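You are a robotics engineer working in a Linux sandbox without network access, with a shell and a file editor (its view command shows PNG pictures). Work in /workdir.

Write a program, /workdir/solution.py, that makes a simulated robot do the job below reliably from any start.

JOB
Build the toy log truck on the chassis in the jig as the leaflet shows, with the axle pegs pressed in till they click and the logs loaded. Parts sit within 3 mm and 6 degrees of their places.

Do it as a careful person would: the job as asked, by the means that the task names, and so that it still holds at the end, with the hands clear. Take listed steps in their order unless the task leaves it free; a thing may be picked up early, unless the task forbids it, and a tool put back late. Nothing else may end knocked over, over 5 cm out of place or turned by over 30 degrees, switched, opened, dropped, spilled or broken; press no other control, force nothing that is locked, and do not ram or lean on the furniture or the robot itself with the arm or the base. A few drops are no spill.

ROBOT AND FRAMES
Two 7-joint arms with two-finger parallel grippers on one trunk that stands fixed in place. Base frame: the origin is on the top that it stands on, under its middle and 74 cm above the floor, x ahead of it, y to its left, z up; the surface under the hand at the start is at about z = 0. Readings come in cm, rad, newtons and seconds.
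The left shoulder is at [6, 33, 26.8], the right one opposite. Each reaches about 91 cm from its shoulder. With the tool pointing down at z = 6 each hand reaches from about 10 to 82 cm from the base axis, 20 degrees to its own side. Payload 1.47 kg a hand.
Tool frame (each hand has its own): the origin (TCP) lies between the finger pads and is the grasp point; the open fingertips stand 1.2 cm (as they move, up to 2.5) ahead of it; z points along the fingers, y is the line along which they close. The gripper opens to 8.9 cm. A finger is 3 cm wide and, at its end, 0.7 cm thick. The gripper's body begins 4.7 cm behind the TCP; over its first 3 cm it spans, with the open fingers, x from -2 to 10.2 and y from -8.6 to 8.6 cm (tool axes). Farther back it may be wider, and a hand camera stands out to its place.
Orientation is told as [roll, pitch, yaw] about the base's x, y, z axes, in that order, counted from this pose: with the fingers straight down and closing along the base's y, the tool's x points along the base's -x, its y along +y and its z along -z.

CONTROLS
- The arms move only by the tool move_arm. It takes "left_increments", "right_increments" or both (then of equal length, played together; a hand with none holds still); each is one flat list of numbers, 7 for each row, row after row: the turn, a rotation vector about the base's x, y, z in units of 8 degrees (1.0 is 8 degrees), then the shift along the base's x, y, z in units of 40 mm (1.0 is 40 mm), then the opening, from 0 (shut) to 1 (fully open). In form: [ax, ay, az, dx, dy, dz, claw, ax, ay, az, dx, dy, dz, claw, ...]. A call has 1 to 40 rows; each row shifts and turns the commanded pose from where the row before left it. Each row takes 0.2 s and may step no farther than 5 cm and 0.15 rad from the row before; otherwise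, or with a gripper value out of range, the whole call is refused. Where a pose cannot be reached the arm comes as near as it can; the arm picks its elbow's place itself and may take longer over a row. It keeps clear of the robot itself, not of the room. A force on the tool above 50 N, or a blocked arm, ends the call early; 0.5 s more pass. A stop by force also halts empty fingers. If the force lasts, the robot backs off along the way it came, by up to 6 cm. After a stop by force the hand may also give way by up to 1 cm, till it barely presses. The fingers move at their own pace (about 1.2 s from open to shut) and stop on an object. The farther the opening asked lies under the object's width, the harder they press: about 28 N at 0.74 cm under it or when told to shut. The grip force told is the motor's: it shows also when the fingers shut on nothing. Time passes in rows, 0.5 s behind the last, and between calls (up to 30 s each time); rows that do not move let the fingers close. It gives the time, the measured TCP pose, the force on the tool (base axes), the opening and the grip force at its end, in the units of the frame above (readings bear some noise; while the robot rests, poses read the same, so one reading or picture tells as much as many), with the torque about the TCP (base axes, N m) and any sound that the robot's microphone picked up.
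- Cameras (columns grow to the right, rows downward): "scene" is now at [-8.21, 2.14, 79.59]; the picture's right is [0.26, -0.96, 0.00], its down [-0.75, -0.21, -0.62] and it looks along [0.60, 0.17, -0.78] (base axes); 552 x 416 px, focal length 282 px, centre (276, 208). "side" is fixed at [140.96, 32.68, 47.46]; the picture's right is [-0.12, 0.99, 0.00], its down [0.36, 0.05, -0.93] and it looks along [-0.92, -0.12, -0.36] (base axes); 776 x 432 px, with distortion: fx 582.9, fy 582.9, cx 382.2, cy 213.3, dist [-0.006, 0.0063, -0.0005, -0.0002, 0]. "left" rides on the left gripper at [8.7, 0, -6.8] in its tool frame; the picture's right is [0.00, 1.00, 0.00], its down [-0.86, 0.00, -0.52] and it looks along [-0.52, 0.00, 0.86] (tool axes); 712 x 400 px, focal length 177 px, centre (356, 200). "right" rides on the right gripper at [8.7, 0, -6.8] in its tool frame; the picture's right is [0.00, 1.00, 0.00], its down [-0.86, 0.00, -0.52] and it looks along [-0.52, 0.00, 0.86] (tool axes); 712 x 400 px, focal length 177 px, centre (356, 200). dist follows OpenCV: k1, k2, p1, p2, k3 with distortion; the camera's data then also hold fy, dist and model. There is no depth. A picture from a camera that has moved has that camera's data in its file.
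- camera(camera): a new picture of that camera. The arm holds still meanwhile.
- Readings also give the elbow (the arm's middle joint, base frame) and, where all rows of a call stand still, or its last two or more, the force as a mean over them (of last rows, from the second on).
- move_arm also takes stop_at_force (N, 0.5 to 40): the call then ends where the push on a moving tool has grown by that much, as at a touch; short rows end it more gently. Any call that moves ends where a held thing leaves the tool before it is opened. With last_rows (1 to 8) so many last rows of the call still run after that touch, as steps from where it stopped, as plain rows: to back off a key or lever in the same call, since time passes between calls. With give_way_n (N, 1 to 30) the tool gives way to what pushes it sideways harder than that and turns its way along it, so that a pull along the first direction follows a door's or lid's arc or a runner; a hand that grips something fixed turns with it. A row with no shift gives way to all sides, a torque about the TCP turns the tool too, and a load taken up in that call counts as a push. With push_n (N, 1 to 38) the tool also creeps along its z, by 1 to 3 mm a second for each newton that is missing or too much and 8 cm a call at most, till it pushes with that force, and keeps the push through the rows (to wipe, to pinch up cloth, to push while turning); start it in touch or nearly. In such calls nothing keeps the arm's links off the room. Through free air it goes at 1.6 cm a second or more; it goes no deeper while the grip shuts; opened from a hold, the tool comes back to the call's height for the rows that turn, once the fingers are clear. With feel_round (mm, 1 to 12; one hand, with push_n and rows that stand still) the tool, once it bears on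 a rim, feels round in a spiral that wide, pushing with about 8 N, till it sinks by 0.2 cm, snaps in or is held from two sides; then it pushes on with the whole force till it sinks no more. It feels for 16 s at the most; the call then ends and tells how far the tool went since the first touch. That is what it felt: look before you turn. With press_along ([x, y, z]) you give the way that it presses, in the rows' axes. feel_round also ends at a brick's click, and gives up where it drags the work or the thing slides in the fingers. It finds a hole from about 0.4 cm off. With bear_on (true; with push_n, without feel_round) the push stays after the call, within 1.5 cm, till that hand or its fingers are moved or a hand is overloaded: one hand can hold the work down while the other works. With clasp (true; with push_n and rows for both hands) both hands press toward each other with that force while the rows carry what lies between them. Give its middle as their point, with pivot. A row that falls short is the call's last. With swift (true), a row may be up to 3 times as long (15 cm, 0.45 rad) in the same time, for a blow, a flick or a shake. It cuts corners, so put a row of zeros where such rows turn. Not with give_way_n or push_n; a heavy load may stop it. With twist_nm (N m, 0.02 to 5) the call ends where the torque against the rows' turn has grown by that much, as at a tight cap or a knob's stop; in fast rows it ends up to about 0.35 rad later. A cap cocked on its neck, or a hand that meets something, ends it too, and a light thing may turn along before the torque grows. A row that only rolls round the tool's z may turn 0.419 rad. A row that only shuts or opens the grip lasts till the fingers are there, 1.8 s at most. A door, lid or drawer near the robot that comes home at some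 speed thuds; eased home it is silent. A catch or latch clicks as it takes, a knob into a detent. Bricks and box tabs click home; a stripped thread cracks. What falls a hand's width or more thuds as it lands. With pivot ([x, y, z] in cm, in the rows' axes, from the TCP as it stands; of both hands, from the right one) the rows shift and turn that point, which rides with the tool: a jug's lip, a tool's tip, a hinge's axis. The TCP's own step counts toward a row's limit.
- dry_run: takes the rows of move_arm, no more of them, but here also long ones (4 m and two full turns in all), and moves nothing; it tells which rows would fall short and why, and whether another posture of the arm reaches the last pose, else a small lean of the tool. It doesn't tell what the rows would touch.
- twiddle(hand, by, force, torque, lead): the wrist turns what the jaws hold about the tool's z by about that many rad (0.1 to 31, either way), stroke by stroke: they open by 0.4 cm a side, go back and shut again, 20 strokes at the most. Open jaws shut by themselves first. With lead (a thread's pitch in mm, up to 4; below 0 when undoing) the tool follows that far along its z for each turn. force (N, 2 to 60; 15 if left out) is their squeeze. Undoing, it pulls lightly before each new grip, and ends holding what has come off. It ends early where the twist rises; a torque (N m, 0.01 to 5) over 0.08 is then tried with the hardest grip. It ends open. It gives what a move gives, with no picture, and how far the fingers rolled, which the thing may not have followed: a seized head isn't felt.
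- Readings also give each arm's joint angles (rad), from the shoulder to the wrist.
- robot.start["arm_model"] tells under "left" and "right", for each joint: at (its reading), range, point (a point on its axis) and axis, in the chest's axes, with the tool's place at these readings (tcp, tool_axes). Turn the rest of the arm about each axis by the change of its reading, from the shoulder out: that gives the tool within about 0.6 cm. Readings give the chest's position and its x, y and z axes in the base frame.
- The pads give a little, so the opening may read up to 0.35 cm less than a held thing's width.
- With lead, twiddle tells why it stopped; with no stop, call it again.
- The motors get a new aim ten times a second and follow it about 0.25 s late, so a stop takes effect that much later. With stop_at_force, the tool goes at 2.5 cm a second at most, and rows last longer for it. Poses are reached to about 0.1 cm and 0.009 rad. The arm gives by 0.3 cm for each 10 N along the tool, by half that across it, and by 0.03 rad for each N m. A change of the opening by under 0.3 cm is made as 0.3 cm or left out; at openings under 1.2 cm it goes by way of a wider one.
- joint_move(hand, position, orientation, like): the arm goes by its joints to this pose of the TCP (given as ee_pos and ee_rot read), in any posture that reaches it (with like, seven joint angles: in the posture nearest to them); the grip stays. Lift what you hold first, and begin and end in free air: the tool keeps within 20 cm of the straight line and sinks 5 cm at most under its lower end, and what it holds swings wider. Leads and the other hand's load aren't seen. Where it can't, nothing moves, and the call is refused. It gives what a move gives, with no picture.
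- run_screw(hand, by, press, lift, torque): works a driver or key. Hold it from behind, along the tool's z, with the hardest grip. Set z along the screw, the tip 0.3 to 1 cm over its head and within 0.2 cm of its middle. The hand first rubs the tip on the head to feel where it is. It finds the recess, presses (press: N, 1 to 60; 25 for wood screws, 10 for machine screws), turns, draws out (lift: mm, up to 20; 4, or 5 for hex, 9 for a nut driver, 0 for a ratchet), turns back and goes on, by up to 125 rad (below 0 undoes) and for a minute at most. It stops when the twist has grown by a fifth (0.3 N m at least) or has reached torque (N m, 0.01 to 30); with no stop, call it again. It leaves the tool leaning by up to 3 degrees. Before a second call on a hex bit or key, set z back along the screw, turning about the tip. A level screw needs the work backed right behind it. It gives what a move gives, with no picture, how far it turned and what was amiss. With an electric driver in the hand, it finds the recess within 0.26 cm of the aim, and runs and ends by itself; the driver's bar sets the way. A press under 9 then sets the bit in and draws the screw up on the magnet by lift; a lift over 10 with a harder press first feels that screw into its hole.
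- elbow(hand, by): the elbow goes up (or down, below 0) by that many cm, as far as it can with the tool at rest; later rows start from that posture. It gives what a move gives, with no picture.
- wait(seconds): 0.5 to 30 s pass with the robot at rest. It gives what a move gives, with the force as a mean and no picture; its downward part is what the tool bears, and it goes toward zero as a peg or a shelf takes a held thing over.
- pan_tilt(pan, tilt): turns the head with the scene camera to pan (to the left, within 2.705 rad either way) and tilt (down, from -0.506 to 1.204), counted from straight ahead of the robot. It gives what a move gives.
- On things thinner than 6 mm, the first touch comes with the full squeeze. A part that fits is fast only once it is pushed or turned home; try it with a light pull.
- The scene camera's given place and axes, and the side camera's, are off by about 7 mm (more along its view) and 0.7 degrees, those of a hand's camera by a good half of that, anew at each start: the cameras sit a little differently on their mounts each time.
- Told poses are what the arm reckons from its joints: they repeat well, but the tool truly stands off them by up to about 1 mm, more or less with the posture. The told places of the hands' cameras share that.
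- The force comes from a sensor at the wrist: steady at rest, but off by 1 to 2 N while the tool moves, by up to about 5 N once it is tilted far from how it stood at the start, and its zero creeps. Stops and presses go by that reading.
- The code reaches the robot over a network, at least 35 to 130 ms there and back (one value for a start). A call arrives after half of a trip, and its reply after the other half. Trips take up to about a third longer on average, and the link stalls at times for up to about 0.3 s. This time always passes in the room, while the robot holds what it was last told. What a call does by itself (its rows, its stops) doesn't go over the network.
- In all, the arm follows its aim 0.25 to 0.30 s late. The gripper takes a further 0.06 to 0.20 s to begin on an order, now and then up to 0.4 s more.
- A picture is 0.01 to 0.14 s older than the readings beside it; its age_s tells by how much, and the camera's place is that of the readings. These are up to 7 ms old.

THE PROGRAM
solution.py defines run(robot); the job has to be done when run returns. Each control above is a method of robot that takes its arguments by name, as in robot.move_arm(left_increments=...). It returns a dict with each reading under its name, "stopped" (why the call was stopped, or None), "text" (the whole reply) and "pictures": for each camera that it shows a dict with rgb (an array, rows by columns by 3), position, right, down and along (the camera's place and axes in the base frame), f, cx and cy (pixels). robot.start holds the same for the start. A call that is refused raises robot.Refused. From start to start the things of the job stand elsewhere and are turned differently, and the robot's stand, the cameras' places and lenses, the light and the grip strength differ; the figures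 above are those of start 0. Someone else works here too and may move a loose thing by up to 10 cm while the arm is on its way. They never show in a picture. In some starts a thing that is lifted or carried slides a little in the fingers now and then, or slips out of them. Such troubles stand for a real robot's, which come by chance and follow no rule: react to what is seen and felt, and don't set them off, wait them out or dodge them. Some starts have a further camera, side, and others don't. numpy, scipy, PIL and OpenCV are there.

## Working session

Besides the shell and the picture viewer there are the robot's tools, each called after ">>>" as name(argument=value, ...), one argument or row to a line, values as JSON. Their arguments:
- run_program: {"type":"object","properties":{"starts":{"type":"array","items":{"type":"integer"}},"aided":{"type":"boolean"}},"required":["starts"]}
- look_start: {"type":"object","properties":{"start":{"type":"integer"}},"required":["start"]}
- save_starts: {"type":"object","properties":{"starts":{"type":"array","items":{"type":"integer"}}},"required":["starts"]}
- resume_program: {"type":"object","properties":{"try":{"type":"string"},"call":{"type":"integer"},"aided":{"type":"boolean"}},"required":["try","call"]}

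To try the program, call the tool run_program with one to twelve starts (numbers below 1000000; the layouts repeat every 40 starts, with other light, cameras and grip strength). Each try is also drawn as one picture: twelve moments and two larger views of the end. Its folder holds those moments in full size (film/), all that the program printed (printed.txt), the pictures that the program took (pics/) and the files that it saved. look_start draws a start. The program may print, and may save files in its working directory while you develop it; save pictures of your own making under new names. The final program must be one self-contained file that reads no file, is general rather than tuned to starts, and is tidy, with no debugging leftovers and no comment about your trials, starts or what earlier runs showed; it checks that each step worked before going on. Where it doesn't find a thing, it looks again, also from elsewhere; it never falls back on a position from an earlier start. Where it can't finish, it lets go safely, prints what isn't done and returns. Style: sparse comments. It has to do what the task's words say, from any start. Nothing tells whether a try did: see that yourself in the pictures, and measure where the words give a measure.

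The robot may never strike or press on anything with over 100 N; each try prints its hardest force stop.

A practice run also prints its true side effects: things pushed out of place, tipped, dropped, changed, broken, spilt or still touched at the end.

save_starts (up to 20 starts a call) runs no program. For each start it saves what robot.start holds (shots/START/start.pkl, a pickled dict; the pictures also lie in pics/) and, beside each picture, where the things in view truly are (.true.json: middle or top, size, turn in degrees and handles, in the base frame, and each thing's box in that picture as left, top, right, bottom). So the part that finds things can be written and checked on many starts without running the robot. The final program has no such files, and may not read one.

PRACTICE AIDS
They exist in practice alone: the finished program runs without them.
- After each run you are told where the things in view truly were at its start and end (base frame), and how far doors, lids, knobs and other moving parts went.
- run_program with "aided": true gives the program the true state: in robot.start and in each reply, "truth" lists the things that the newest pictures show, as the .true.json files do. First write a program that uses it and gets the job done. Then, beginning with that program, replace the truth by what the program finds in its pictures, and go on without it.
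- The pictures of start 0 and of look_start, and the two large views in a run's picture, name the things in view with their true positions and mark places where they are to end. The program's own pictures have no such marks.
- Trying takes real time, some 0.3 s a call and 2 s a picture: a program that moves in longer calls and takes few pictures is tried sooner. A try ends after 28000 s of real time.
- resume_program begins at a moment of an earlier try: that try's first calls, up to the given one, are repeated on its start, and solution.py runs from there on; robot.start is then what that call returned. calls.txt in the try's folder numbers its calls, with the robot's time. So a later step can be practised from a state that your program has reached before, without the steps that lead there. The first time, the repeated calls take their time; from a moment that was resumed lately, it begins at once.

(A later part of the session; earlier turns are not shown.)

```bash
cd /workdir && ls && wc -l dev/*.py && cat mk.sh
```

```text
dev
mk.sh
pics
runs
shots
solution.py
start0
tmp
    79 dev/a_geom.py
   136 dev/b_model.py
   204 dev/c_vision.py
   142 dev/d_find.py
   137 dev/e_arm.py
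    34 dev/exp0.py
   170 dev/f_plan.py
   275 dev/g_cell.py
   501 dev/h_job.py
    45 dev/kin0.py
    59 dev/z_cab.py
    57 dev/z_debug.py
    74 dev/z_drop.py
    60 dev/z_exp.py
  1973 total
#!/bin/sh
cd /workdir; cat dev/[a-h]_*.py dev/${1:-z_debug}.py > solution.py; python3 -c "import ast;ast.parse(open('/workdir/solution.py').read())"
```

```bash
cd /workdir && cat dev/a_geom.py dev/b_model.py dev/e_arm.py
```

```text
import collections
import contextlib
import functools
import itertools

import cv2
import numpy as np
from scipy.ndimage import gaussian_filter
from scipy.optimize import least_squares
from scipy.spatial.transform import Rotation

X, Y, Z = np.eye(3)
inv = np.linalg.inv
norm = np.linalg.norm


# ---------------------------------------------------------------- poses (4 x 4, cm)

def unit(v):
    v = np.asarray(v, float)
    return v / np.maximum(norm(v, axis=-1, keepdims=True), 1e-12)


def dot(a, b):
    return (a * b).sum(-1)


def square_to(axis, v):
    """The direction of what is left of v across an axis."""
    return unit(v - axis * dot(axis, v)[..., None])


def rot(vector):
    return Rotation.from_rotvec(vector).as_matrix()


def rotvec(matrix):
    return Rotation.from_matrix(matrix[:3, :3]).as_rotvec()


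def pose(place=(0, 0, 0), turn=np.eye(3)):
    T = np.eye(4)
    T[:3, :3], T[:3, 3] = turn, place
    return T


def about(axis, degrees):
    return rot(np.radians(degrees) * np.asarray(axis, float))


def apply(T, points):
    return np.asarray(points, float) @ T[:3, :3].T + T[:3, 3]


def shifted(T, by):
    return pose(T[:3, 3] + by, T[:3, :3])


def nudged(T, step):
    return pose(T[:3, 3] + step[:3], rot(step[3:6]) @ T[:3, :3])


def offset(T, origin):
    return np.r_[T[:3, 3] - origin[:3, 3], rotvec(T[:3, :3] @ origin[:3, :3].T)]


def turn_onto(a, b):
    axis = np.cross(a, b)
    return rot(unit(axis) * np.arctan2(norm(axis), np.dot(a, b)))


def angle(a, b):
    return np.degrees(np.arccos(np.clip(dot(unit(a), unit(b)), -1, 1)))


def hand_axes(heading, lean=0.0):
    """Tool axes with the camera toward `heading` and the fingers leaning that way by `lean`."""
    return about(Z, heading) @ about(Y, -lean) @ np.diag([1.0, -1.0, -1.0])


# ---------------------------------------------------------------- shapes of the kit

PAINT = {'table': (165, 168, 178), 'floor': (118, 102, 78), 'board': (78, 102, 130), 'jig': (112, 140, 168),
         'chassis': (205, 138, 100), 'hole': (28, 18, 14), 'wheel': (92, 66, 54),
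         'peg': (222, 210, 188), 'stake': (182, 76, 56), 'log': (186, 160, 128),
         'cab': (208, 190, 160), 'finger': (30, 30, 32), 'hand': (190, 190, 195)}
PAINTS = list(PAINT)


def box(paint, xs, ys, zs):
    low, high = np.sort([xs, ys, zs], axis=1).T
    return [(False, pose((low + high) / 2), (high - low) / 2, PAINTS.index(paint))]


def turned(paint, outline, at=np.eye(4)):
    """A turned part along z; the outline is a list of (height, radius)."""
    return [(True, at @ pose(Z * (z0 + z1) / 2), np.array([r0, r1, (z1 - z0) / 2]), PAINTS.index(paint))
            for (z0, r0), (z1, r1) in zip(outline, outline[1:]) if z1 > z0]


def spot(paint, radius, place, facing):
    return turned(paint, [(-0.01, radius), (0.01, radius)], along(place, facing))


def along(place, axis):
    axis = unit(axis)
    return pose(place, turn_onto(Z, axis) if axis[2] > -0.999 else about(X, 180))


def placed(shape, T):
    return [(round_, T @ own, size, paint) for round_, own, size, paint in shape]


def cradle(x, y):
    shape = []
    for s in SIDES:
        shape += box('jig', (x + s * 1.4, x + s * 2.15), (y - 0.7, y + 0.7), (BOARD, 1.82))
        shape += box('jig', (x - 1.2, x + 1.2), (y + s * 0.75, y + s * 1.2), (BOARD, 1.87))
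    return shape


def chassis():
    shape = box('chassis', (-10.5, 10.5), (-3.8, 3.8), (3.0, DECK))
    shape += box('chassis', (-10.0, 0.0), (-0.14, 0.14), (DECK, DECK + 0.68))
    for x in (4.2, 8.2):
        shape += turned('peg', [(DECK, 0.33), (6.38, 0.33), (6.55, 0.18)], pose((x, 0, 0)))
    for x, s in itertools.product((-9, -1), SIDES):
        shape += spot('hole', 0.395, (x, 3 * s, DECK), Z)
    return shape


def landmarks():
    shape = chassis() + box('board', (-19.5, 14.47), (-34.97, 34.97), (0, BOARD))
    return shape + box('jig', (-7.0, 1.5), (-32.48, -23.98), (BOARD, 2.7))


def fittings():
    shape = []
    for s in SIDES:
        shape += box('jig', (-3.2, 3.2), (3.82 * s, 4.36 * s), (BOARD, 3.55))
        shape += box('jig', (10.52 * s, 11.4 * s), (-2.0, 2.0), (BOARD, 3.55))
        for x in (6.5, 11.5):
            shape += box('jig', (x - 0.85, x + 0.85), (15.8 * s, 18.6 * s), (BOARD, 3.18))
        for x, y in ((AXLES[0], 4.6), (AXLES[1], 4.6), (-8, 18), (0, 18)):
            shape += cradle(x, y * s)
    return shape


def cab_shape():
    shape = box('cab', (-3.9, 3.9), (-2.5, 2.5), (0, 2.6)) + box('cab', (-3.9, 0.3), (-2.5, 2.5), (2.6, 5.8))
    for s in SIDES:
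        shape += spot('hole', 1.09, (-1.8, 2.5 * s, 4.0), Y) + spot('stake', 0.52, (3.9, 1.4 * s, 1.5), X)
    return shape


# The jig's frame: origin on the bench under the chassis's middle, x toward the cab's end.
BOARD, DECK, AXLE, BENCH_EDGE = 1.4, 5.2, 3.9, 21.4
SIDES, AXLES = (-1, 1), (-6.2, 6.6)
LANDMARKS, FITTINGS = landmarks(), fittings()
JIG = LANDMARKS + FITTINGS

# Round parts have their axis along z; a peg's and a stake's origin is at its shoulder.
SHAPES = {
    'wheel': turned('wheel', [(-0.7, 2.29), (-0.5, 2.49), (0.5, 2.49), (0.7, 2.29)])
    + spot('hole', 0.37, 0.7 * Z, Z) + spot('hole', 0.37, -0.7 * Z, Z),
    'peg': turned('peg', [(-3.4, 0.18), (-3.23, 0.335), (0, 0.335), (0, 0.73), (0.87, 0.73), (1.1, 0.5)]),
    'stake': turned('stake', [(-1.1, 0.18), (-0.93, 0.335), (0, 0.335), (0, 0.59), (4.03, 0.59), (4.3, 0.4)]),
    'log': turned('log', [(-5.7, 0.97), (-5.57, 1.09), (5.57, 1.09), (5.7, 0.97)]),
    'cab': cab_shape()}
BULK = {'wheel': 0.8, 'peg': 0.4, 'stake': 0.45, 'log': 0.8, 'cab': 1.5}
PLAY = {'wheel': 0.3, 'peg': 0.3, 'stake': 0.3, 'log': 0.5, 'cab': 0.3}
HOLDERS = {
    'wheel': [along((x, 18 * s, AXLE), s * Y) for s in SIDES for x in (-8, 0)],
    'peg': [along((x, 19 * s, 3.21), s * Y) for s in SIDES for x in (6.5, 11.5)],
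    'stake': [pose((x, y, 2.7)) for y in (-25.5, -31) for x in (0, -5.5)],
    'log': [along((x, y, 2.5), X) for x, y in ((-6.95, 25.4), (-6.95, 30.9), (7.52, 28.4))]}
STEPS = ([('wheel', along((AXLES[axle], 4.6 * s, AXLE), s * Y)) for axle, s in ((1, -1), (1, 1), (0, 1), (0, -1))]
         + [('peg', along((x, 5.35 * s, AXLE), s * Y)) for s in SIDES for x in AXLES]
         + [('cab', pose((6.2, 0, DECK)))]
         + [('stake', pose((x, 3 * s, DECK))) for s in SIDES[::-1] for x in (-1, -9)]
         + [('log', along((-5, y, z), X)) for y, z in ((-1.27, 6.3), (1.27, 6.3), (0, 8.1))])


def near(kind, a, b, distance, degrees):
    """Whether two poses of a part agree so closely, apart from turns that don't show."""
    tilt = np.degrees(norm(offset(a, b)[3:])) if kind == 'cab' else angle(a[:3, 2], b[:3, 2])
    if kind in ('wheel', 'log'):
        tilt = min(tilt, 180 - tilt)
    return norm((a - b)[:3, 3]) < distance and tilt < degrees


def in_holder(kind, T):
    return any(near(kind, T, holder, 0.4, 5) for holder in HOLDERS.get(kind, []))


def finger_reach(width):
    """How far the fingertips stand ahead of the TCP at this opening."""
    return np.sqrt(5.5 ** 2 - (width / 2 - 0.9) ** 2) - 3.0


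def gripper(width):
    tip = finger_reach(width)
    shape = box('hand', (-2.0, 2.0), (-4.5, 4.5), (-7.7, -4.7))
    for s in SIDES:
        for wide, inner, outer, back, front in ((1.5, 0, 0.7, 4.2, 0), (1.5, 0.7, 1.3, 4.2, 2.0),
                                                (1.7, 0.3, 2.0, 5.5, 3.7), (1.7, 1.0, 3.4, 7.0, 5.2),
                                                (1.7, 2.0, 4.2, 10.5, 6.6)):
            shape += box('finger', (-wide, wide), s * (width / 2 + np.array([inner, outer])),
                         (tip - back, tip - front))
    return shape


WRIST = (box('hand', (-3.8, 3.8), (-5.2, 5.2), (-15, -7.7)) + box('hand', (-4.5, 4.5), (-4.5, 4.5), (-29, -15))
         + box('hand', (6.0, 10.2), (-2.3, 2.3), (-10, -5.2)))



# ---------------------------------------------------------------- the arm

DOWN = np.diag([-1.0, 1.0, -1.0])
FULL_WIDTH = 8.88


class Setback(Exception):
    """A step went wrong in a way that a new attempt may mend."""


class Arm:
    """One arm. Its poses are given in `frame`, which is the jig's once that is known."""

    def __init__(self, robot, hand):
        start, model = robot.start, robot.start['arm_model'][hand]
        joints = np.array(model['point'])
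        wrist = np.array(model['tool_axes']) @ (model['tcp'] - joints[5])
        self.robot, self.hand, self.frame = robot, hand, np.eye(4)
        self.shoulder = start['chest position'] + joints[1] @ np.array(start['chest axes'])
        self.upper, self.fore = norm(joints[3] - joints[1]), norm(joints[5] - joints[3])
        self.kink = np.radians(angle(model['axis'][4], joints[3] - joints[5]))
        self.crank, self.length, self.longest = norm(wrist[:2]), wrist[2], 0.985
        self.read(start)
        self.aim, self.opening = self.told, FULL_WIDTH
        self.camera = inv(self.told) @ View(start['pictures'][hand]).eye

    def read(self, reply):
        def own(name):
            return reply[f'{self.hand}_{name}']
        self.told = pose(own('ee_pos'), Rotation.from_euler('xyz', own('ee_rot')).as_matrix() @ DOWN)
        self.force = np.array(own('force')) @ self.frame[:3, :3]
        self.width, self.squeeze, self.joints = own('width'), own('grasp_force'), own('joint angles')
        self.clicked = any(sound in str(reply.get('heard')) for sound in ('snap', 'click'))
        fell_short = any('out of reach' in name for name in reply)
        if fell_short and self.strain(self.pose)[0] > 0.96:
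            self.longest = min(self.longest, self.strain(self.pose)[0] - 0.005)
        self.stopped = reply['stopped'] or fell_short
        if self.stopped:
            self.aim = self.told

    @property
    def pose(self):
        return inv(self.frame) @ self.told

    @property
    def target(self):
        return inv(self.frame) @ self.aim

    def from_shoulder(self, place):
        return place - apply(inv(self.frame), self.shoulder)

    def posture(self, place, axis):
        """With the elbow up: the arm's stretch, the wrist's bend, and the tool's x when the wrist isn't twisted."""
        to = self.from_shoulder(place - self.length * axis)
        level = unit(to * (1, 1, 0))
        reach = norm(to - self.crank * square_to(axis, to), axis=-1)
        ahead = unit(to - self.crank * square_to(axis, level))
        up = square_to(ahead, Z)
        cosine = (self.fore ** 2 + reach ** 2 - self.upper ** 2) / (2 * self.fore * reach)
        dip = self.kink + np.arccos(np.clip(cosine, -1, 1))
        forearm = ahead * np.cos(dip)[..., None] - up * np.sin(dip)[..., None]
        bend = np.arctan2(-dot(axis, up), dot(axis, ahead)) - dip + 0.3 * np.abs(dot(axis, np.cross(up, ahead)))
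        return reach / (self.upper + self.fore), bend, square_to(axis, forearm + 0.25 * level)

    def strain(self, T):
        stretch, bend, straight = self.posture(T[..., :3, 3], T[..., :3, 2])
        return stretch, bend, np.arctan2(-dot(straight, T[..., :3, 1]), dot(straight, T[..., :3, 0]))

    def cramped(self, T):
        """Whether the hand or the wrist would come so near the shoulder that the arm may meet itself."""
        ends = [self.from_shoulder(T[..., :3, 3] - back * T[..., :3, 2]) for back in (0, self.length)]
        return norm(np.array(ends)[..., :2], axis=-1).min(0) < 22

    def crooked(self, by):
        """Whether the upper arm has rolled by so much, or the wrist has turned over."""
        return abs(self.joints[2]) > by or abs(self.joints[4]) > 2 or self.joints[5] < 0

    def between(self, a, b):
        """Poses from a to b along which the wrist keeps off its end stops."""
        first, last = self.strain(a)[2], self.strain(b)[2]
        turn = abs(last - first) + np.radians(angle(a[:3, 2], b[:3, 2]))
        count = int(max(norm(b[:3, 3] - a[:3, 3]) / 3.8, turn / 0.13)) + 1
        path = []
        for s in np.arange(1, count + 1) / count:
            place, axis = a[:3, 3] + s * (b - a)[:3, 3], unit(a[:3, 2] + s * (b - a)[:3, 2])
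            x = rot(axis * (first + s * (last - first))) @ self.posture(place, axis)[2]
            path.append(pose(place, np.column_stack([x, np.cross(axis, x), axis])))
        return path

    def rows(self, path, pace):
        rows, here = [], self.aim
        for T in path:
            step = offset(self.frame @ T, here)
            if rows and norm(step) < 1e-3:
                continue
            count = int(max(norm(step[:3]) / pace, norm(step[3:]) / min(0.145, pace / 8))) + 1
            rows += [[*step[3:] / count / np.radians(8), *step[:3] / count / 4, self.opening / FULL_WIDTH]] * count
            here = self.frame @ T
        return np.array(rows), here

    def play(self, rows, **options):
        for first in range(0, len(rows), 40):
            increments = {f'{self.hand}_increments': np.ravel(rows[first:first + 40]).tolist()}
            self.read(self.robot.move_arm(**increments, **options))
            if self.stopped:
                return False
        return True

    def move(self, path, pace=4.0, touch=None):
        """Follows the poses; tells whether it got to the end without a stop."""
        rows, self.aim = self.rows(path, pace)
        return self.play(rows, **({'stop_at_force': touch} if touch else {}))

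    def grip(self, opening):
        self.opening = float(np.clip(opening, 0, FULL_WIDTH))
        self.play(np.array([[0, 0, 0, 0, 0, 0, self.opening / FULL_WIDTH]]))

    def settle(self, T, within, turns=2):
        """Moves the aim till the measured place is that of T, within so much along each axis."""
        for _ in range(turns):
            error = offset(T, self.pose)[:3]
            if (np.abs(error) < within).all():
                break
            self.move([shifted(self.target, np.clip(0.8 * error, -0.3, 0.3))])

    def swing(self, T):
        """Goes by the joints to a pose, with the elbow up."""
        aim = self.frame @ T
        x, y, _ = aim[:3, 3] - self.length * aim[:3, 2] - self.shoulder
        turn = Rotation.from_matrix(aim[:3, :3] @ DOWN).as_euler('xyz')
        like = np.array([-np.arctan2(y, x), 0, 0, 1.5, 0, 1.5, -self.strain(T)[2]])
        reply = self.robot.joint_move(hand=self.hand, position=aim[:3, 3].tolist(), orientation=turn.tolist(),
                                      like=like.tolist())
        self.aim = aim
        self.read(reply)
```

```bash
cd /workdir && cat dev/f_plan.py dev/g_cell.py
```

```text
# ---------------------------------------------------------------- planning

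# Where a part may be pinched: point, closing direction, width, and how little that is liked.
PINCHES = {'wheel': [((0, 0, 0), Y, 4.98, 0), ((1.7, 0, 0), Z, 1.4, 7)],
           'peg': [((0, 0, 0.45), Y, 1.46, 0), ((0, 0, -1.7), Y, 0.67, 5), ((0, 0, -1.15), Z, 4.5, 7)],
           'stake': [((0, 0, 3.1), Y, 1.18, 0), ((0, 0, 2.0), Y, 1.18, 1), ((0, 0, 0.8), Y, 1.18, 4),
                     ((0, 0, 1.6), Z, 5.4, 7)],
           'log': [((0, 0, s), Y, 2.18, abs(s) + 0.5 * s * s * (abs(s) > 2)) for s in (0, -1.5, 1.5, -3.2, 3.2)],
           'cab': [((-1.3, 0, 3.2), Y, 5.0, 0), ((-1.8, 0, 4.4), Y, 5.0, 0.5), ((1.5, 0, 1.5), Y, 5.0, 1.5),
                   ((-1.8, 0, 4.3), X, 4.2, 0.7), ((0, 0, 1.4), X, 7.8, 3),
                   ((-3.0, 0, 4.6), Y, 5.0, 3), ((-0.6, 0, 4.6), Y, 5.0, 2), ((2.9, 0, 1.7), Y, 5.0, 4),
                   ((-1.8, 1.5, 4.7), X, 4.2, 2.5), ((-1.8, -1.5, 4.7), X, 4.2, 2.5)]}
ROOM_TO_TAKE, ROOM_TO_TURN, ROOM_TO_LEAVE, LEAST_ROOM = 1.6, 3.8, 0.8, 0.6


def surface(solids, spacing):
    points = []
    for round_, T, size, _ in solids:
        def spread(half):
            return np.linspace(-half, half, int(2 * half / spacing) + 2)
        if round_:
            turns = np.linspace(0, 2 * np.pi, int(7 * size[:2].max() / spacing) + 6, endpoint=False)
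            own = [(r * np.cos(a), r * np.sin(a), z) for z in spread(size[2]) for a in turns
                   for r in [np.interp(z, (-size[2], size[2]), size[:2])]]
        else:
            own = np.array(list(itertools.product(*map(spread, size))))
            own = own[(np.abs(own) > size - 1e-6).any(1)]
        points.append(apply(T, own))
    return np.vstack(points)


@functools.lru_cache(None)
def hand_points(width):
    """Groups of points on the hand, fingertips first, each with the room that it needs."""
    shape = gripper(width)
    tips = [s for s in shape if s[2][0] < 1.6]
    return [(surface(tips, 0.45), 0.08), (surface([s for s in shape if s[2][0] > 1.6], 1.1), 0.4),
            (surface(WRIST, 1.8), 1.0)]


@functools.lru_cache(None)
def part_points(kind):
    return surface(SHAPES[kind], 0.8)


class Room:
    """Solids to keep clear of."""

    def __init__(self, solids):
        self.round = np.array([s[0] for s in solids])
        self.turn, self.centre = np.array([s[1][:3, :3] for s in solids]), np.array([s[1][:3, 3] for s in solids])
        self.size = np.array([[*[size[:2].max()] * 2, size[2]] if round_ else size for round_, _, size, _ in solids])
        self.span = (np.abs(self.turn) @ self.size[..., None])[..., 0]

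    def gaps(self, points, limit=2.5, bench=True):
        near = ((self.centre + self.span + limit > points.min(0))
                & (self.centre - self.span - limit < points.max(0))).all(1)
        gaps = np.minimum(points[:, 2], limit) if bench else np.full(len(points), float(limit))
        for round_, turn, centre, size in zip(self.round[near], self.turn[near], self.centre[near], self.size[near]):
            x, y, z = np.abs(turn.T @ (points - centre).T)
            out = (np.hypot(x, y) - size[0], z - size[2]) if round_ else (x - size[0], y - size[1], z - size[2])
            gaps = np.minimum(gaps, np.sqrt(sum(np.maximum(o, 0) ** 2 for o in out)) + np.minimum(np.max(out, 0), 0))
        return gaps

    def spare(self, groups, path, enough=0.3):
        """The least room left over when groups of points go through some poses."""
        least = enough
        for points, need in groups:
            for T in path:
                least = min(least, self.gaps(apply(T, points), need + enough).min() - need)
                if least < 0:
                    return least
        return least


@functools.lru_cache(None)
def grips(kind):
    """Tool poses in the part's frame, with their widths, pinched points and costs."""
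    found, deepest = [], 0.9 if kind == 'log' else 1.15
    for (point, closing, width, cost), pitch, side, across, depth in itertools.product(
            PINCHES[kind], range(0, 360 if kind == 'cab' else 181, 15), SIDES,
            (0, -0.6, 0.6, -0.95, 0.95, -1.2, 1.2), (0.35, 0.45, 0.75, deepest)):
        if closing[2] and pitch or depth < 0.4 and width > 0.8 and not closing[2]:
            continue
        y, z = side * closing, -X if closing[2] else about(closing, pitch) @ -Z
        x = np.cross(y, z)
        G = pose(point - across * x - (finger_reach(width) - depth) * z, np.column_stack([x, y, z]))
        shallow = 15 * (deepest - depth) if kind == 'log' else 2 * (deepest - depth) ** 2
        found.append((G, width, point, cost + across ** 2 + shallow))
    return tuple(map(np.array, zip(*found)))


def alike(kind, T):
    """Poses in which a part looks as it does at T."""
    if kind == 'cab':
        return [T]
    axis = T[:3, 2]
    x = square_to(axis, Z if abs(axis[2]) < 0.9 else X)
    T = pose(T[:3, 3], np.column_stack([x, np.cross(axis, x), axis]))
    flips = (0, 180) if kind in ('wheel', 'log') else (0,)
    return [T @ pose(turn=about(X, flip) @ about(Z, roll)) for flip in flips for roll in range(0, 360, 15)]


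def way_out(tool):
    """Upward, between the planes of the finger pads."""
    return square_to(tool[:3, 1], Z)


def awkwardness(arm, tools):
    stretch, bend, twist = arm.strain(tools)
    lean = np.degrees(np.arccos(np.clip(-tools[..., 2, 2], -1, 1)))
    roll = np.degrees(np.arcsin(np.abs(tools[..., 2, 1]).clip(0, 1)))
    strains = (lean / 30, roll / 25, np.abs(twist) / 2, (stretch - 0.9) / 0.04, (0.32 - stretch) / 0.06,
               (0.4 - bend) / 0.2)
    possible = (lean < 68) & (roll < 40) & (np.abs(twist) < 2.7) & (bend > 0) & (stretch > 0.215) & (stretch < arm.longest)
    return np.where(possible, sum(np.maximum(s, 0) ** 2 for s in strains), np.inf)


class Station:
    """The tool poses that the grips lead to at the poses where a part is taken or left."""

    def __init__(self, arm, kind, options, held, widths, solids, room, lying=None):
        self.kind, self.held, self.widths, self.room, self.lying = kind, held, widths, room, lying
        self.poses, extra = map(np.array, zip(*[(S, cost) for T, cost in options for S in alike(kind, T)]))
        self.others = Room(solids)
        self.cost = np.full((len(held), len(self.poses)), np.inf, np.float32)
        self.checked = np.zeros(self.cost.shape, bool)
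        corners = [np.column_stack([np.full(len(held), x), side * (widths / 2 + 0.7), finger_reach(widths)])
                   for x, side in itertools.product((-1.5, 1.5), SIDES)]
        for batch in np.array_split(np.arange(len(self.poses)), len(self.poses) // 50 + 1):
            g, k = np.nonzero(held[:, :3, 2] @ self.poses[batch, 2, :3].T < -0.35)
            k = batch[k]
            for corner in corners:
                if len(g):
                    tips = np.einsum('nij,nj->ni', held[:, :3, :3], corner) + held[:, :3, 3]
                    tips = np.einsum('nij,nj->ni', self.poses[k, :3, :3], tips[g]) + self.poses[k, :3, 3]
                    clear = self.others.gaps(tips, 0.1) > 0.08
                    g, k = g[clear], k[clear]
            self.cost[g, k] = awkwardness(arm, self.poses[k] @ held[g]) + extra[k]

    def check(self, g, k):
        tool, width = self.poses[k] @ self.held[g], self.widths[g]
        wide = hand_points(min(width + self.room, FULL_WIDTH))
        path = [shifted(tool, s * way_out(tool)) for s in (0, 0.8, 2, 4)]
        spare = self.others.spare(hand_points(width)[:1], path[:1])
        if spare >= 0:
            spare = min(spare, self.others.spare(wide, path))
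        own = placed(SHAPES[self.kind], self.poses[k] if self.lying is None else self.lying)
        if spare >= 0 and len(self.held) > 1 and Room(own).spare(wide, path[:3], 0.0) < 0:
            spare = -1
        self.checked[g, k] = True
        self.cost[g, k] += np.inf if spare < 0 else 5 * (0.3 - spare)


def cheapest(stations, costs, patience=2500, limit=np.inf):
    """The least cost of a grip that is clear at all stations, that grip, and the pose chosen at each."""
    total = costs + sum(s.cost.min(1) for s in stations)
    for _ in range(patience):
        g = total.argmin()
        if total[g] >= limit:
            break
        chosen = [s.cost[g].argmin() for s in stations]
        open_ = [(s, k) for s, k in zip(stations, chosen) if not s.checked[g, k]]
        if not open_:
            return total[g], g, chosen
        open_[-1][0].check(g, open_[-1][1])
        total[g] = costs[g] + sum(s.cost[g].min() for s in stations)
    return None


# ---------------------------------------------------------------- the bench as the robot knows it

# The leaflet stands behind the board.
BEHIND = box('table', (-45, -22), (-24, 24), (0, 24))
# Places (TCP, heading, lean) from which the hand camera takes in the board.
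OVERVIEW = [((2, 4, 27), -90, 25), ((3, 0, 17), -15, 25), ((2, -4, 15), -80, -12),
            ((4, 2, 16), -165, 0), ((0, -12, 18), -90, 35)]
ELSEWHERE = [(12, -28), (-10, -32), (16, 0), (10, 30), (-12, 34), (0, -50), (0, 50)]


class Part:
    def __init__(self, kind, T):
        self.kind, self.pose = kind, T
        self.step, self.lost_at, self.locked, self.searches = None, None, False, 0

    @property
    def middle(self):
        return apply(self.pose, skin(self.kind)[2])

    @property
    def astray(self):
        """Whether it lies neither in a holder nor on the truck."""
        return self.pose is not None and self.step is None and not in_holder(self.kind, self.pose)

    def lose(self):
        if self.pose is not None:
            self.lost_at, self.pose, self.step = self.middle, None, None


class Cell:
    """The arm, its camera, and where the jig and the parts are."""

    def __init__(self, robot):
        self.robot = robot
        self.arm = Arm(robot, 'left')
        self.parts = [Part(kind, T) for kind, places in HOLDERS.items() for T in places] + [Part('cab', None)]
        self.jig, self.surveyed = np.eye(4), False
        self.load, self.held, self.pinch, self.width, self.askew = None, None, None, 0.0, 0.0

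    def part_solids(self, without=None):
        return [s for p in self.parts if p.pose is not None and p is not without and p is not self.load
                for s in placed(SHAPES[p.kind], p.pose)]

    def taken(self, kind, T):
        return any(p.kind == kind and p.pose is not None and near(kind, p.pose, T, 1, 20) for p in self.parts)

    def obstacles(self, without=None):
        return JIG + BEHIND + self.part_solids(without)

    def scenery(self, view, without=None):
        """All that a view should show besides the jig and one part."""
        solids = self.part_solids(without) + placed(gripper(view.width), view.tool)
        if self.load and self.load is not without:
            solids += placed(SHAPES[self.load.kind], view.tool @ self.held)
        return solids

    def snap(self):
        view = View(self.robot.camera(camera=self.arm.hand)['pictures'][self.arm.hand])
        view.told, view.width = self.arm.told, self.arm.width
        return self.locate_view(view, self.jig)

    def locate_view(self, view, jig):
        view.tool = inv(jig) @ view.told
        view.eye = view.tool @ self.arm.camera
        return view

    def fit_jig(self, view, prior, reaches):
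        return fit(LANDMARKS, np.eye(4), [(view, FITTINGS + self.scenery(view))], prior, reaches, spacing=3.5)

    def look(self):
        """Takes a picture and trims the arm's frame by what it shows of the jig."""
        view = self.snap()
        error, view.support = self.fit_jig(view, belief(0.04, 0.07), (2, 1.5))
        self.arm.frame = self.jig @ error
        return self.locate_view(view, self.arm.frame)

    def see(self, part, T, views, prior, reaches=(4, 2, 1.5)):
        scenes = [(view, JIG + self.scenery(view, part)) for view in views]
        return fit(SHAPES[part.kind], T, scenes, prior, reaches, 1.5, part.kind == 'log' and T[2, 3] > DECK)

    def calibrate(self, views):
        """Finds the jig's pose and the camera's seat on the hand from several views."""
        arm, seat = self.arm, self.arm.camera
        self.surveyed = False
        for reaches in ((8, 4, 2), (2, 1.5)):
            sights = []
            for view in views:
                error, view.support = self.fit_jig(self.locate_view(view, self.jig), belief(1, 2), reaches)
                if view.support > 0.3:
                    sights.append((view.told, inv(view.eye) @ error))
            if len(sights) < 3:
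                raise Setback('the jig does not look as it should')

            def misfit(x):
                jig, camera = nudged(self.jig, x[:6]), nudged(seat, x[6:])
                errors = [offset(told @ camera @ seen, jig) / np.repeat([0.03, 0.002], 3) for told, seen in sights]
                return np.concatenate(errors + [x[6:] / np.repeat([0.6, 0.012], 3)])
            best = least_squares(misfit, np.zeros(12), loss='soft_l1', f_scale=2.0, x_scale='jac')
            self.note('misfit', None, None, None, np.median(np.abs(best.fun)), None)
            if np.median(np.abs(best.fun)) > 3:
                raise Setback('the views of the jig disagree')
            self.jig, arm.camera = nudged(self.jig, best.x[:6]), nudged(seat, best.x[6:])
        arm.frame, self.surveyed = self.jig, True
        return [self.locate_view(view, self.jig) for view in views]

    def park_other_arm(self):
        other = Arm(self.robot, 'right')
        up = shifted(other.pose, Z * max(36 - other.pose[2, 3], 0))
        other.move([up, pose([*other.shoulder[:2] + (26, -14), 40], up[:3, :3])])

    def survey(self, pictures):
        """Finds the jig, roughly in the given pictures and then from close by."""
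        arm = self.arm
        match, rough = rough_jig([View(picture) for picture in pictures])
        self.note('rough', None, rough, np.eye(4), match, None)
        if match < 0.35:
            raise Setback('the board is not in sight')
        self.jig = arm.frame = rough
        place, heading, lean = OVERVIEW[0]
        arm.swing(pose(place + 6 * Z, hand_axes(heading, lean)))
        self.travel(pose(place, hand_axes(heading, lean)))
        error, support = self.fit_jig(self.snap(), belief(2, 3), (14, 8, 4, 2))
        if support < 0.3:
            raise Setback('the jig does not look as it should')
        self.jig = arm.frame = self.jig @ error
        return self.overview()

    def overview(self):
        """Views of the whole board. They fix the jig's pose, at first and again if it has slid."""
        views = []
        for place, heading, lean in OVERVIEW:
            self.travel(pose(place, hand_axes(heading, lean)))
            views.append(self.look())
        return views if self.surveyed and np.median([view.support for view in views]) > 0.7 else self.calibrate(views)

    def look_at(self, place):
        """Views of a place from three sides, as far as the arm can get there."""
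        arm, views, room = self.arm, [], Room(self.obstacles())
        arm.opening = FULL_WIDTH
        x, y, _ = arm.from_shoulder(place)
        heading = np.degrees(np.arctan2(y, x))
        turns = [hand_axes(heading, lean) for lean in (0, 20, 35, 50)]
        eyes = [place * (1, 1, 0) + about(Z, heading + side) @ (radius, 0, height)
                for side in range(0, 360, 30) for radius in (6, 11, 17) for height in (20, 26, 34)]
        tools = np.array([pose(eye - turn @ arm.camera[:3, 3], turn) for eye in eyes for turn in turns])
        cameras = tools @ arm.camera
        sights = place - cameras[:, :3, 3]
        right, down, ahead = (sights[:, None] @ cameras[:, :3, :3])[:, 0].T
        costs = awkwardness(arm, tools) / 3 + (norm(sights, axis=1) / 22) ** 2 + (right / ahead) ** 2
        costs[(down > 0.15 * ahead) | (down < -0.8 * ahead) | (arm.strain(tools)[0] > 0.96) | arm.cramped(tools)] = np.inf
        while len(views) < 3 and np.isfinite(costs.min()):
            best = costs.argmin()
            costs[best] = np.inf
            if room.spare(hand_points(FULL_WIDTH) + hand_points(2.0), [shifted(tools[best], -3 * Z)], 0) >= 0:
                self.travel(tools[best])
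                views.append(self.look())
                costs += 4 * np.exp(-(angle(sights, sights[best]) / 25) ** 2)
        return views

    def evidence(self, part, views):
        return [Evidence(view, JIG + self.scenery(view, part), part.kind) for view in views]

    def recognise(self, part, place, views, evidence):
        """The best supported pose of a part near a place."""
        kind, room = part.kind, Room(JIG + self.part_solids(part))
        seats = HOLDERS.get(kind, []) + [goal for own, goal in STEPS if own == kind]
        guesses = [T for T in seats if norm(T[:2, 3] - place[:2]) < 4 and not self.taken(kind, T)]
        guesses += likely_poses(evidence, kind, place, room)[:40 if kind == 'cab' else 8]
        best, most = None, 0.0
        for T in guesses:
            T, support = self.see(part, T, views, belief(1, 15), (10, 8, 5, 3, 1.5) if kind == 'cab' else (5, 3, 1.5))
            support *= np.clip(cover(evidence, kind, T[None])[0] / 0.12, 0, 1)
            seated = any(near(kind, T, seat, 3.6 if kind == 'peg' else 1.2, 25) for seat in seats)
            support *= not self.taken(kind, T) and (seated or abs(room.gaps(apply(T, part_points(kind))).min()) < 0.7)
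            if support > most:
                best, most = T, support
            if most > 0.8:
                break
        return best, most

    def search(self, part, views, xs, ys):
        """Takes a closer look at whatever resembles the part in some views."""
        evidence = self.evidence(part, views)
        places = likely_places(evidence, part.kind, xs, ys, 3) if views else []
        leads = sorted(((*self.recognise(part, place, views, evidence), place) for place in places), key=lambda f: -f[1])
        for T, support, place in leads:
            place = apply(T, skin(part.kind)[2]) if support > 0.5 else place
            close = self.look_at(place)
            if len(close) > 1:
                T, support = self.recognise(part, place, close, self.evidence(part, close))
                self.note('found', part, T, np.eye(4), support, close[0])
                if support > 0.62:
                    part.pose = T
                    return True
        return False

    def find(self, part, views):
        if part.lost_at is not None:
            x, y, _ = part.lost_at
            if self.search(part, self.look_at(part.lost_at), (max(x - 9, -22), x + 9), (y - 9, y + 9)):
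                return True
        if self.search(part, views, (-22, 26), (-42, 42)):
            return True
        for x, y in ELSEWHERE:
            if self.search(part, self.look_at(np.array([x, y, 2.0])), (x - 20, x + 20), (y - 20, y + 20)):
                return True
        part.searches += 1
        return False

    def is_there(self, part, views):
        """Whether the part is where it is thought to be, by these views or else by closer ones."""
        return part.locked or self.bear_out(part, views) or self.bear_out(part, self.look_at(part.middle) or views)

    def bear_out(self, part, views):
        """Whether the views agree with the part's pose, as far as they can show it."""
        solids = placed(SHAPES[part.kind], part.pose)
        if sum(len(Edges(view, solids, JIG + self.scenery(view, part), 1).weight) for view in views) < 15:
            return True
        seen, support = self.see(part, part.pose, views, belief(0.15, 1 if part.kind == 'log' else 3), (3, 2, 1.5))
        self.note('stock' if len(views) > 1 else 'done', part, seen, part.pose, support, views[0])
        return support > 0.45 and near(part.kind, seen, part.pose, PLAY[part.kind], 6)

    def holding(self):
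        return self.arm.squeeze > 5 and -0.45 < self.arm.width - self.width < 0.45 + self.askew

    def check_grip(self):
        if self.load and not self.holding():
            part, self.load = self.load, None
            part.pose = self.arm.pose @ self.held
            part.lose()
            raise Setback(f'the {part.kind} slipped out of the fingers')

    def go(self, path, pace=4.0, touch=None):
        """Follows the poses; only with `touch` may the move end early, which it then tells."""
        through = self.arm.move(path, pace, touch)
        self.check_grip()
        if not through and not touch:
            raise Setback('the hand was stopped on its way')
        return through

    def travel(self, target, rise=None):
        """Goes up, across and down to a pose, high enough to stay clear of everything."""
        arm = self.arm
        start = arm.target if rise is None else shifted(arm.target, rise)
        room = Room(self.obstacles() + box('table', (-99, 99), (-99, 99), (0, 7)))
        widths = {arm.width} if self.load else {arm.width, arm.opening}
        groups = [(points, need + 1.0) for width in widths for points, need in hand_points(round(width, 1))]
        if self.load:
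            groups.insert(0, (apply(self.held, part_points(self.load.kind)), 0.8))
        for height in max(start[2, 3], target[2, 3]) + np.arange(0, 25, 1.5):
            a, b = (shifted(T, Z * (height - T[2, 3])) for T in (start, target))
            across = arm.between(a, b)
            halves = [nudged(p, offset(q, p) / 2) for p, q in zip([a] + across, across)]
            if room.spare(groups, across[:-1] + halves, 0.0) >= 0:
                break
        self.go([start, a] + across, 2.6 if self.load else 4.0)
        if arm.crooked(1.4 if self.load else 0.7):
            self.straighten()
        if arm.target[2, 3] > target[2, 3] + 0.01:
            self.go([shifted(target, Z * min(arm.target[2, 3] - target[2, 3], 0.5)), target])

    def straighten(self):
        """Brings the elbow back up, since it wanders as the hand goes to and fro."""
        arm = self.arm
        above = shifted(arm.target, Z * np.clip(27 - arm.target[2, 3], 0, 5))
        if arm.strain(above)[0] < 0.95:
            self.go([above])
            with contextlib.suppress(self.robot.Refused):
                arm.swing(above)
            self.check_grip()

    def note(self, *args):
        pass
```

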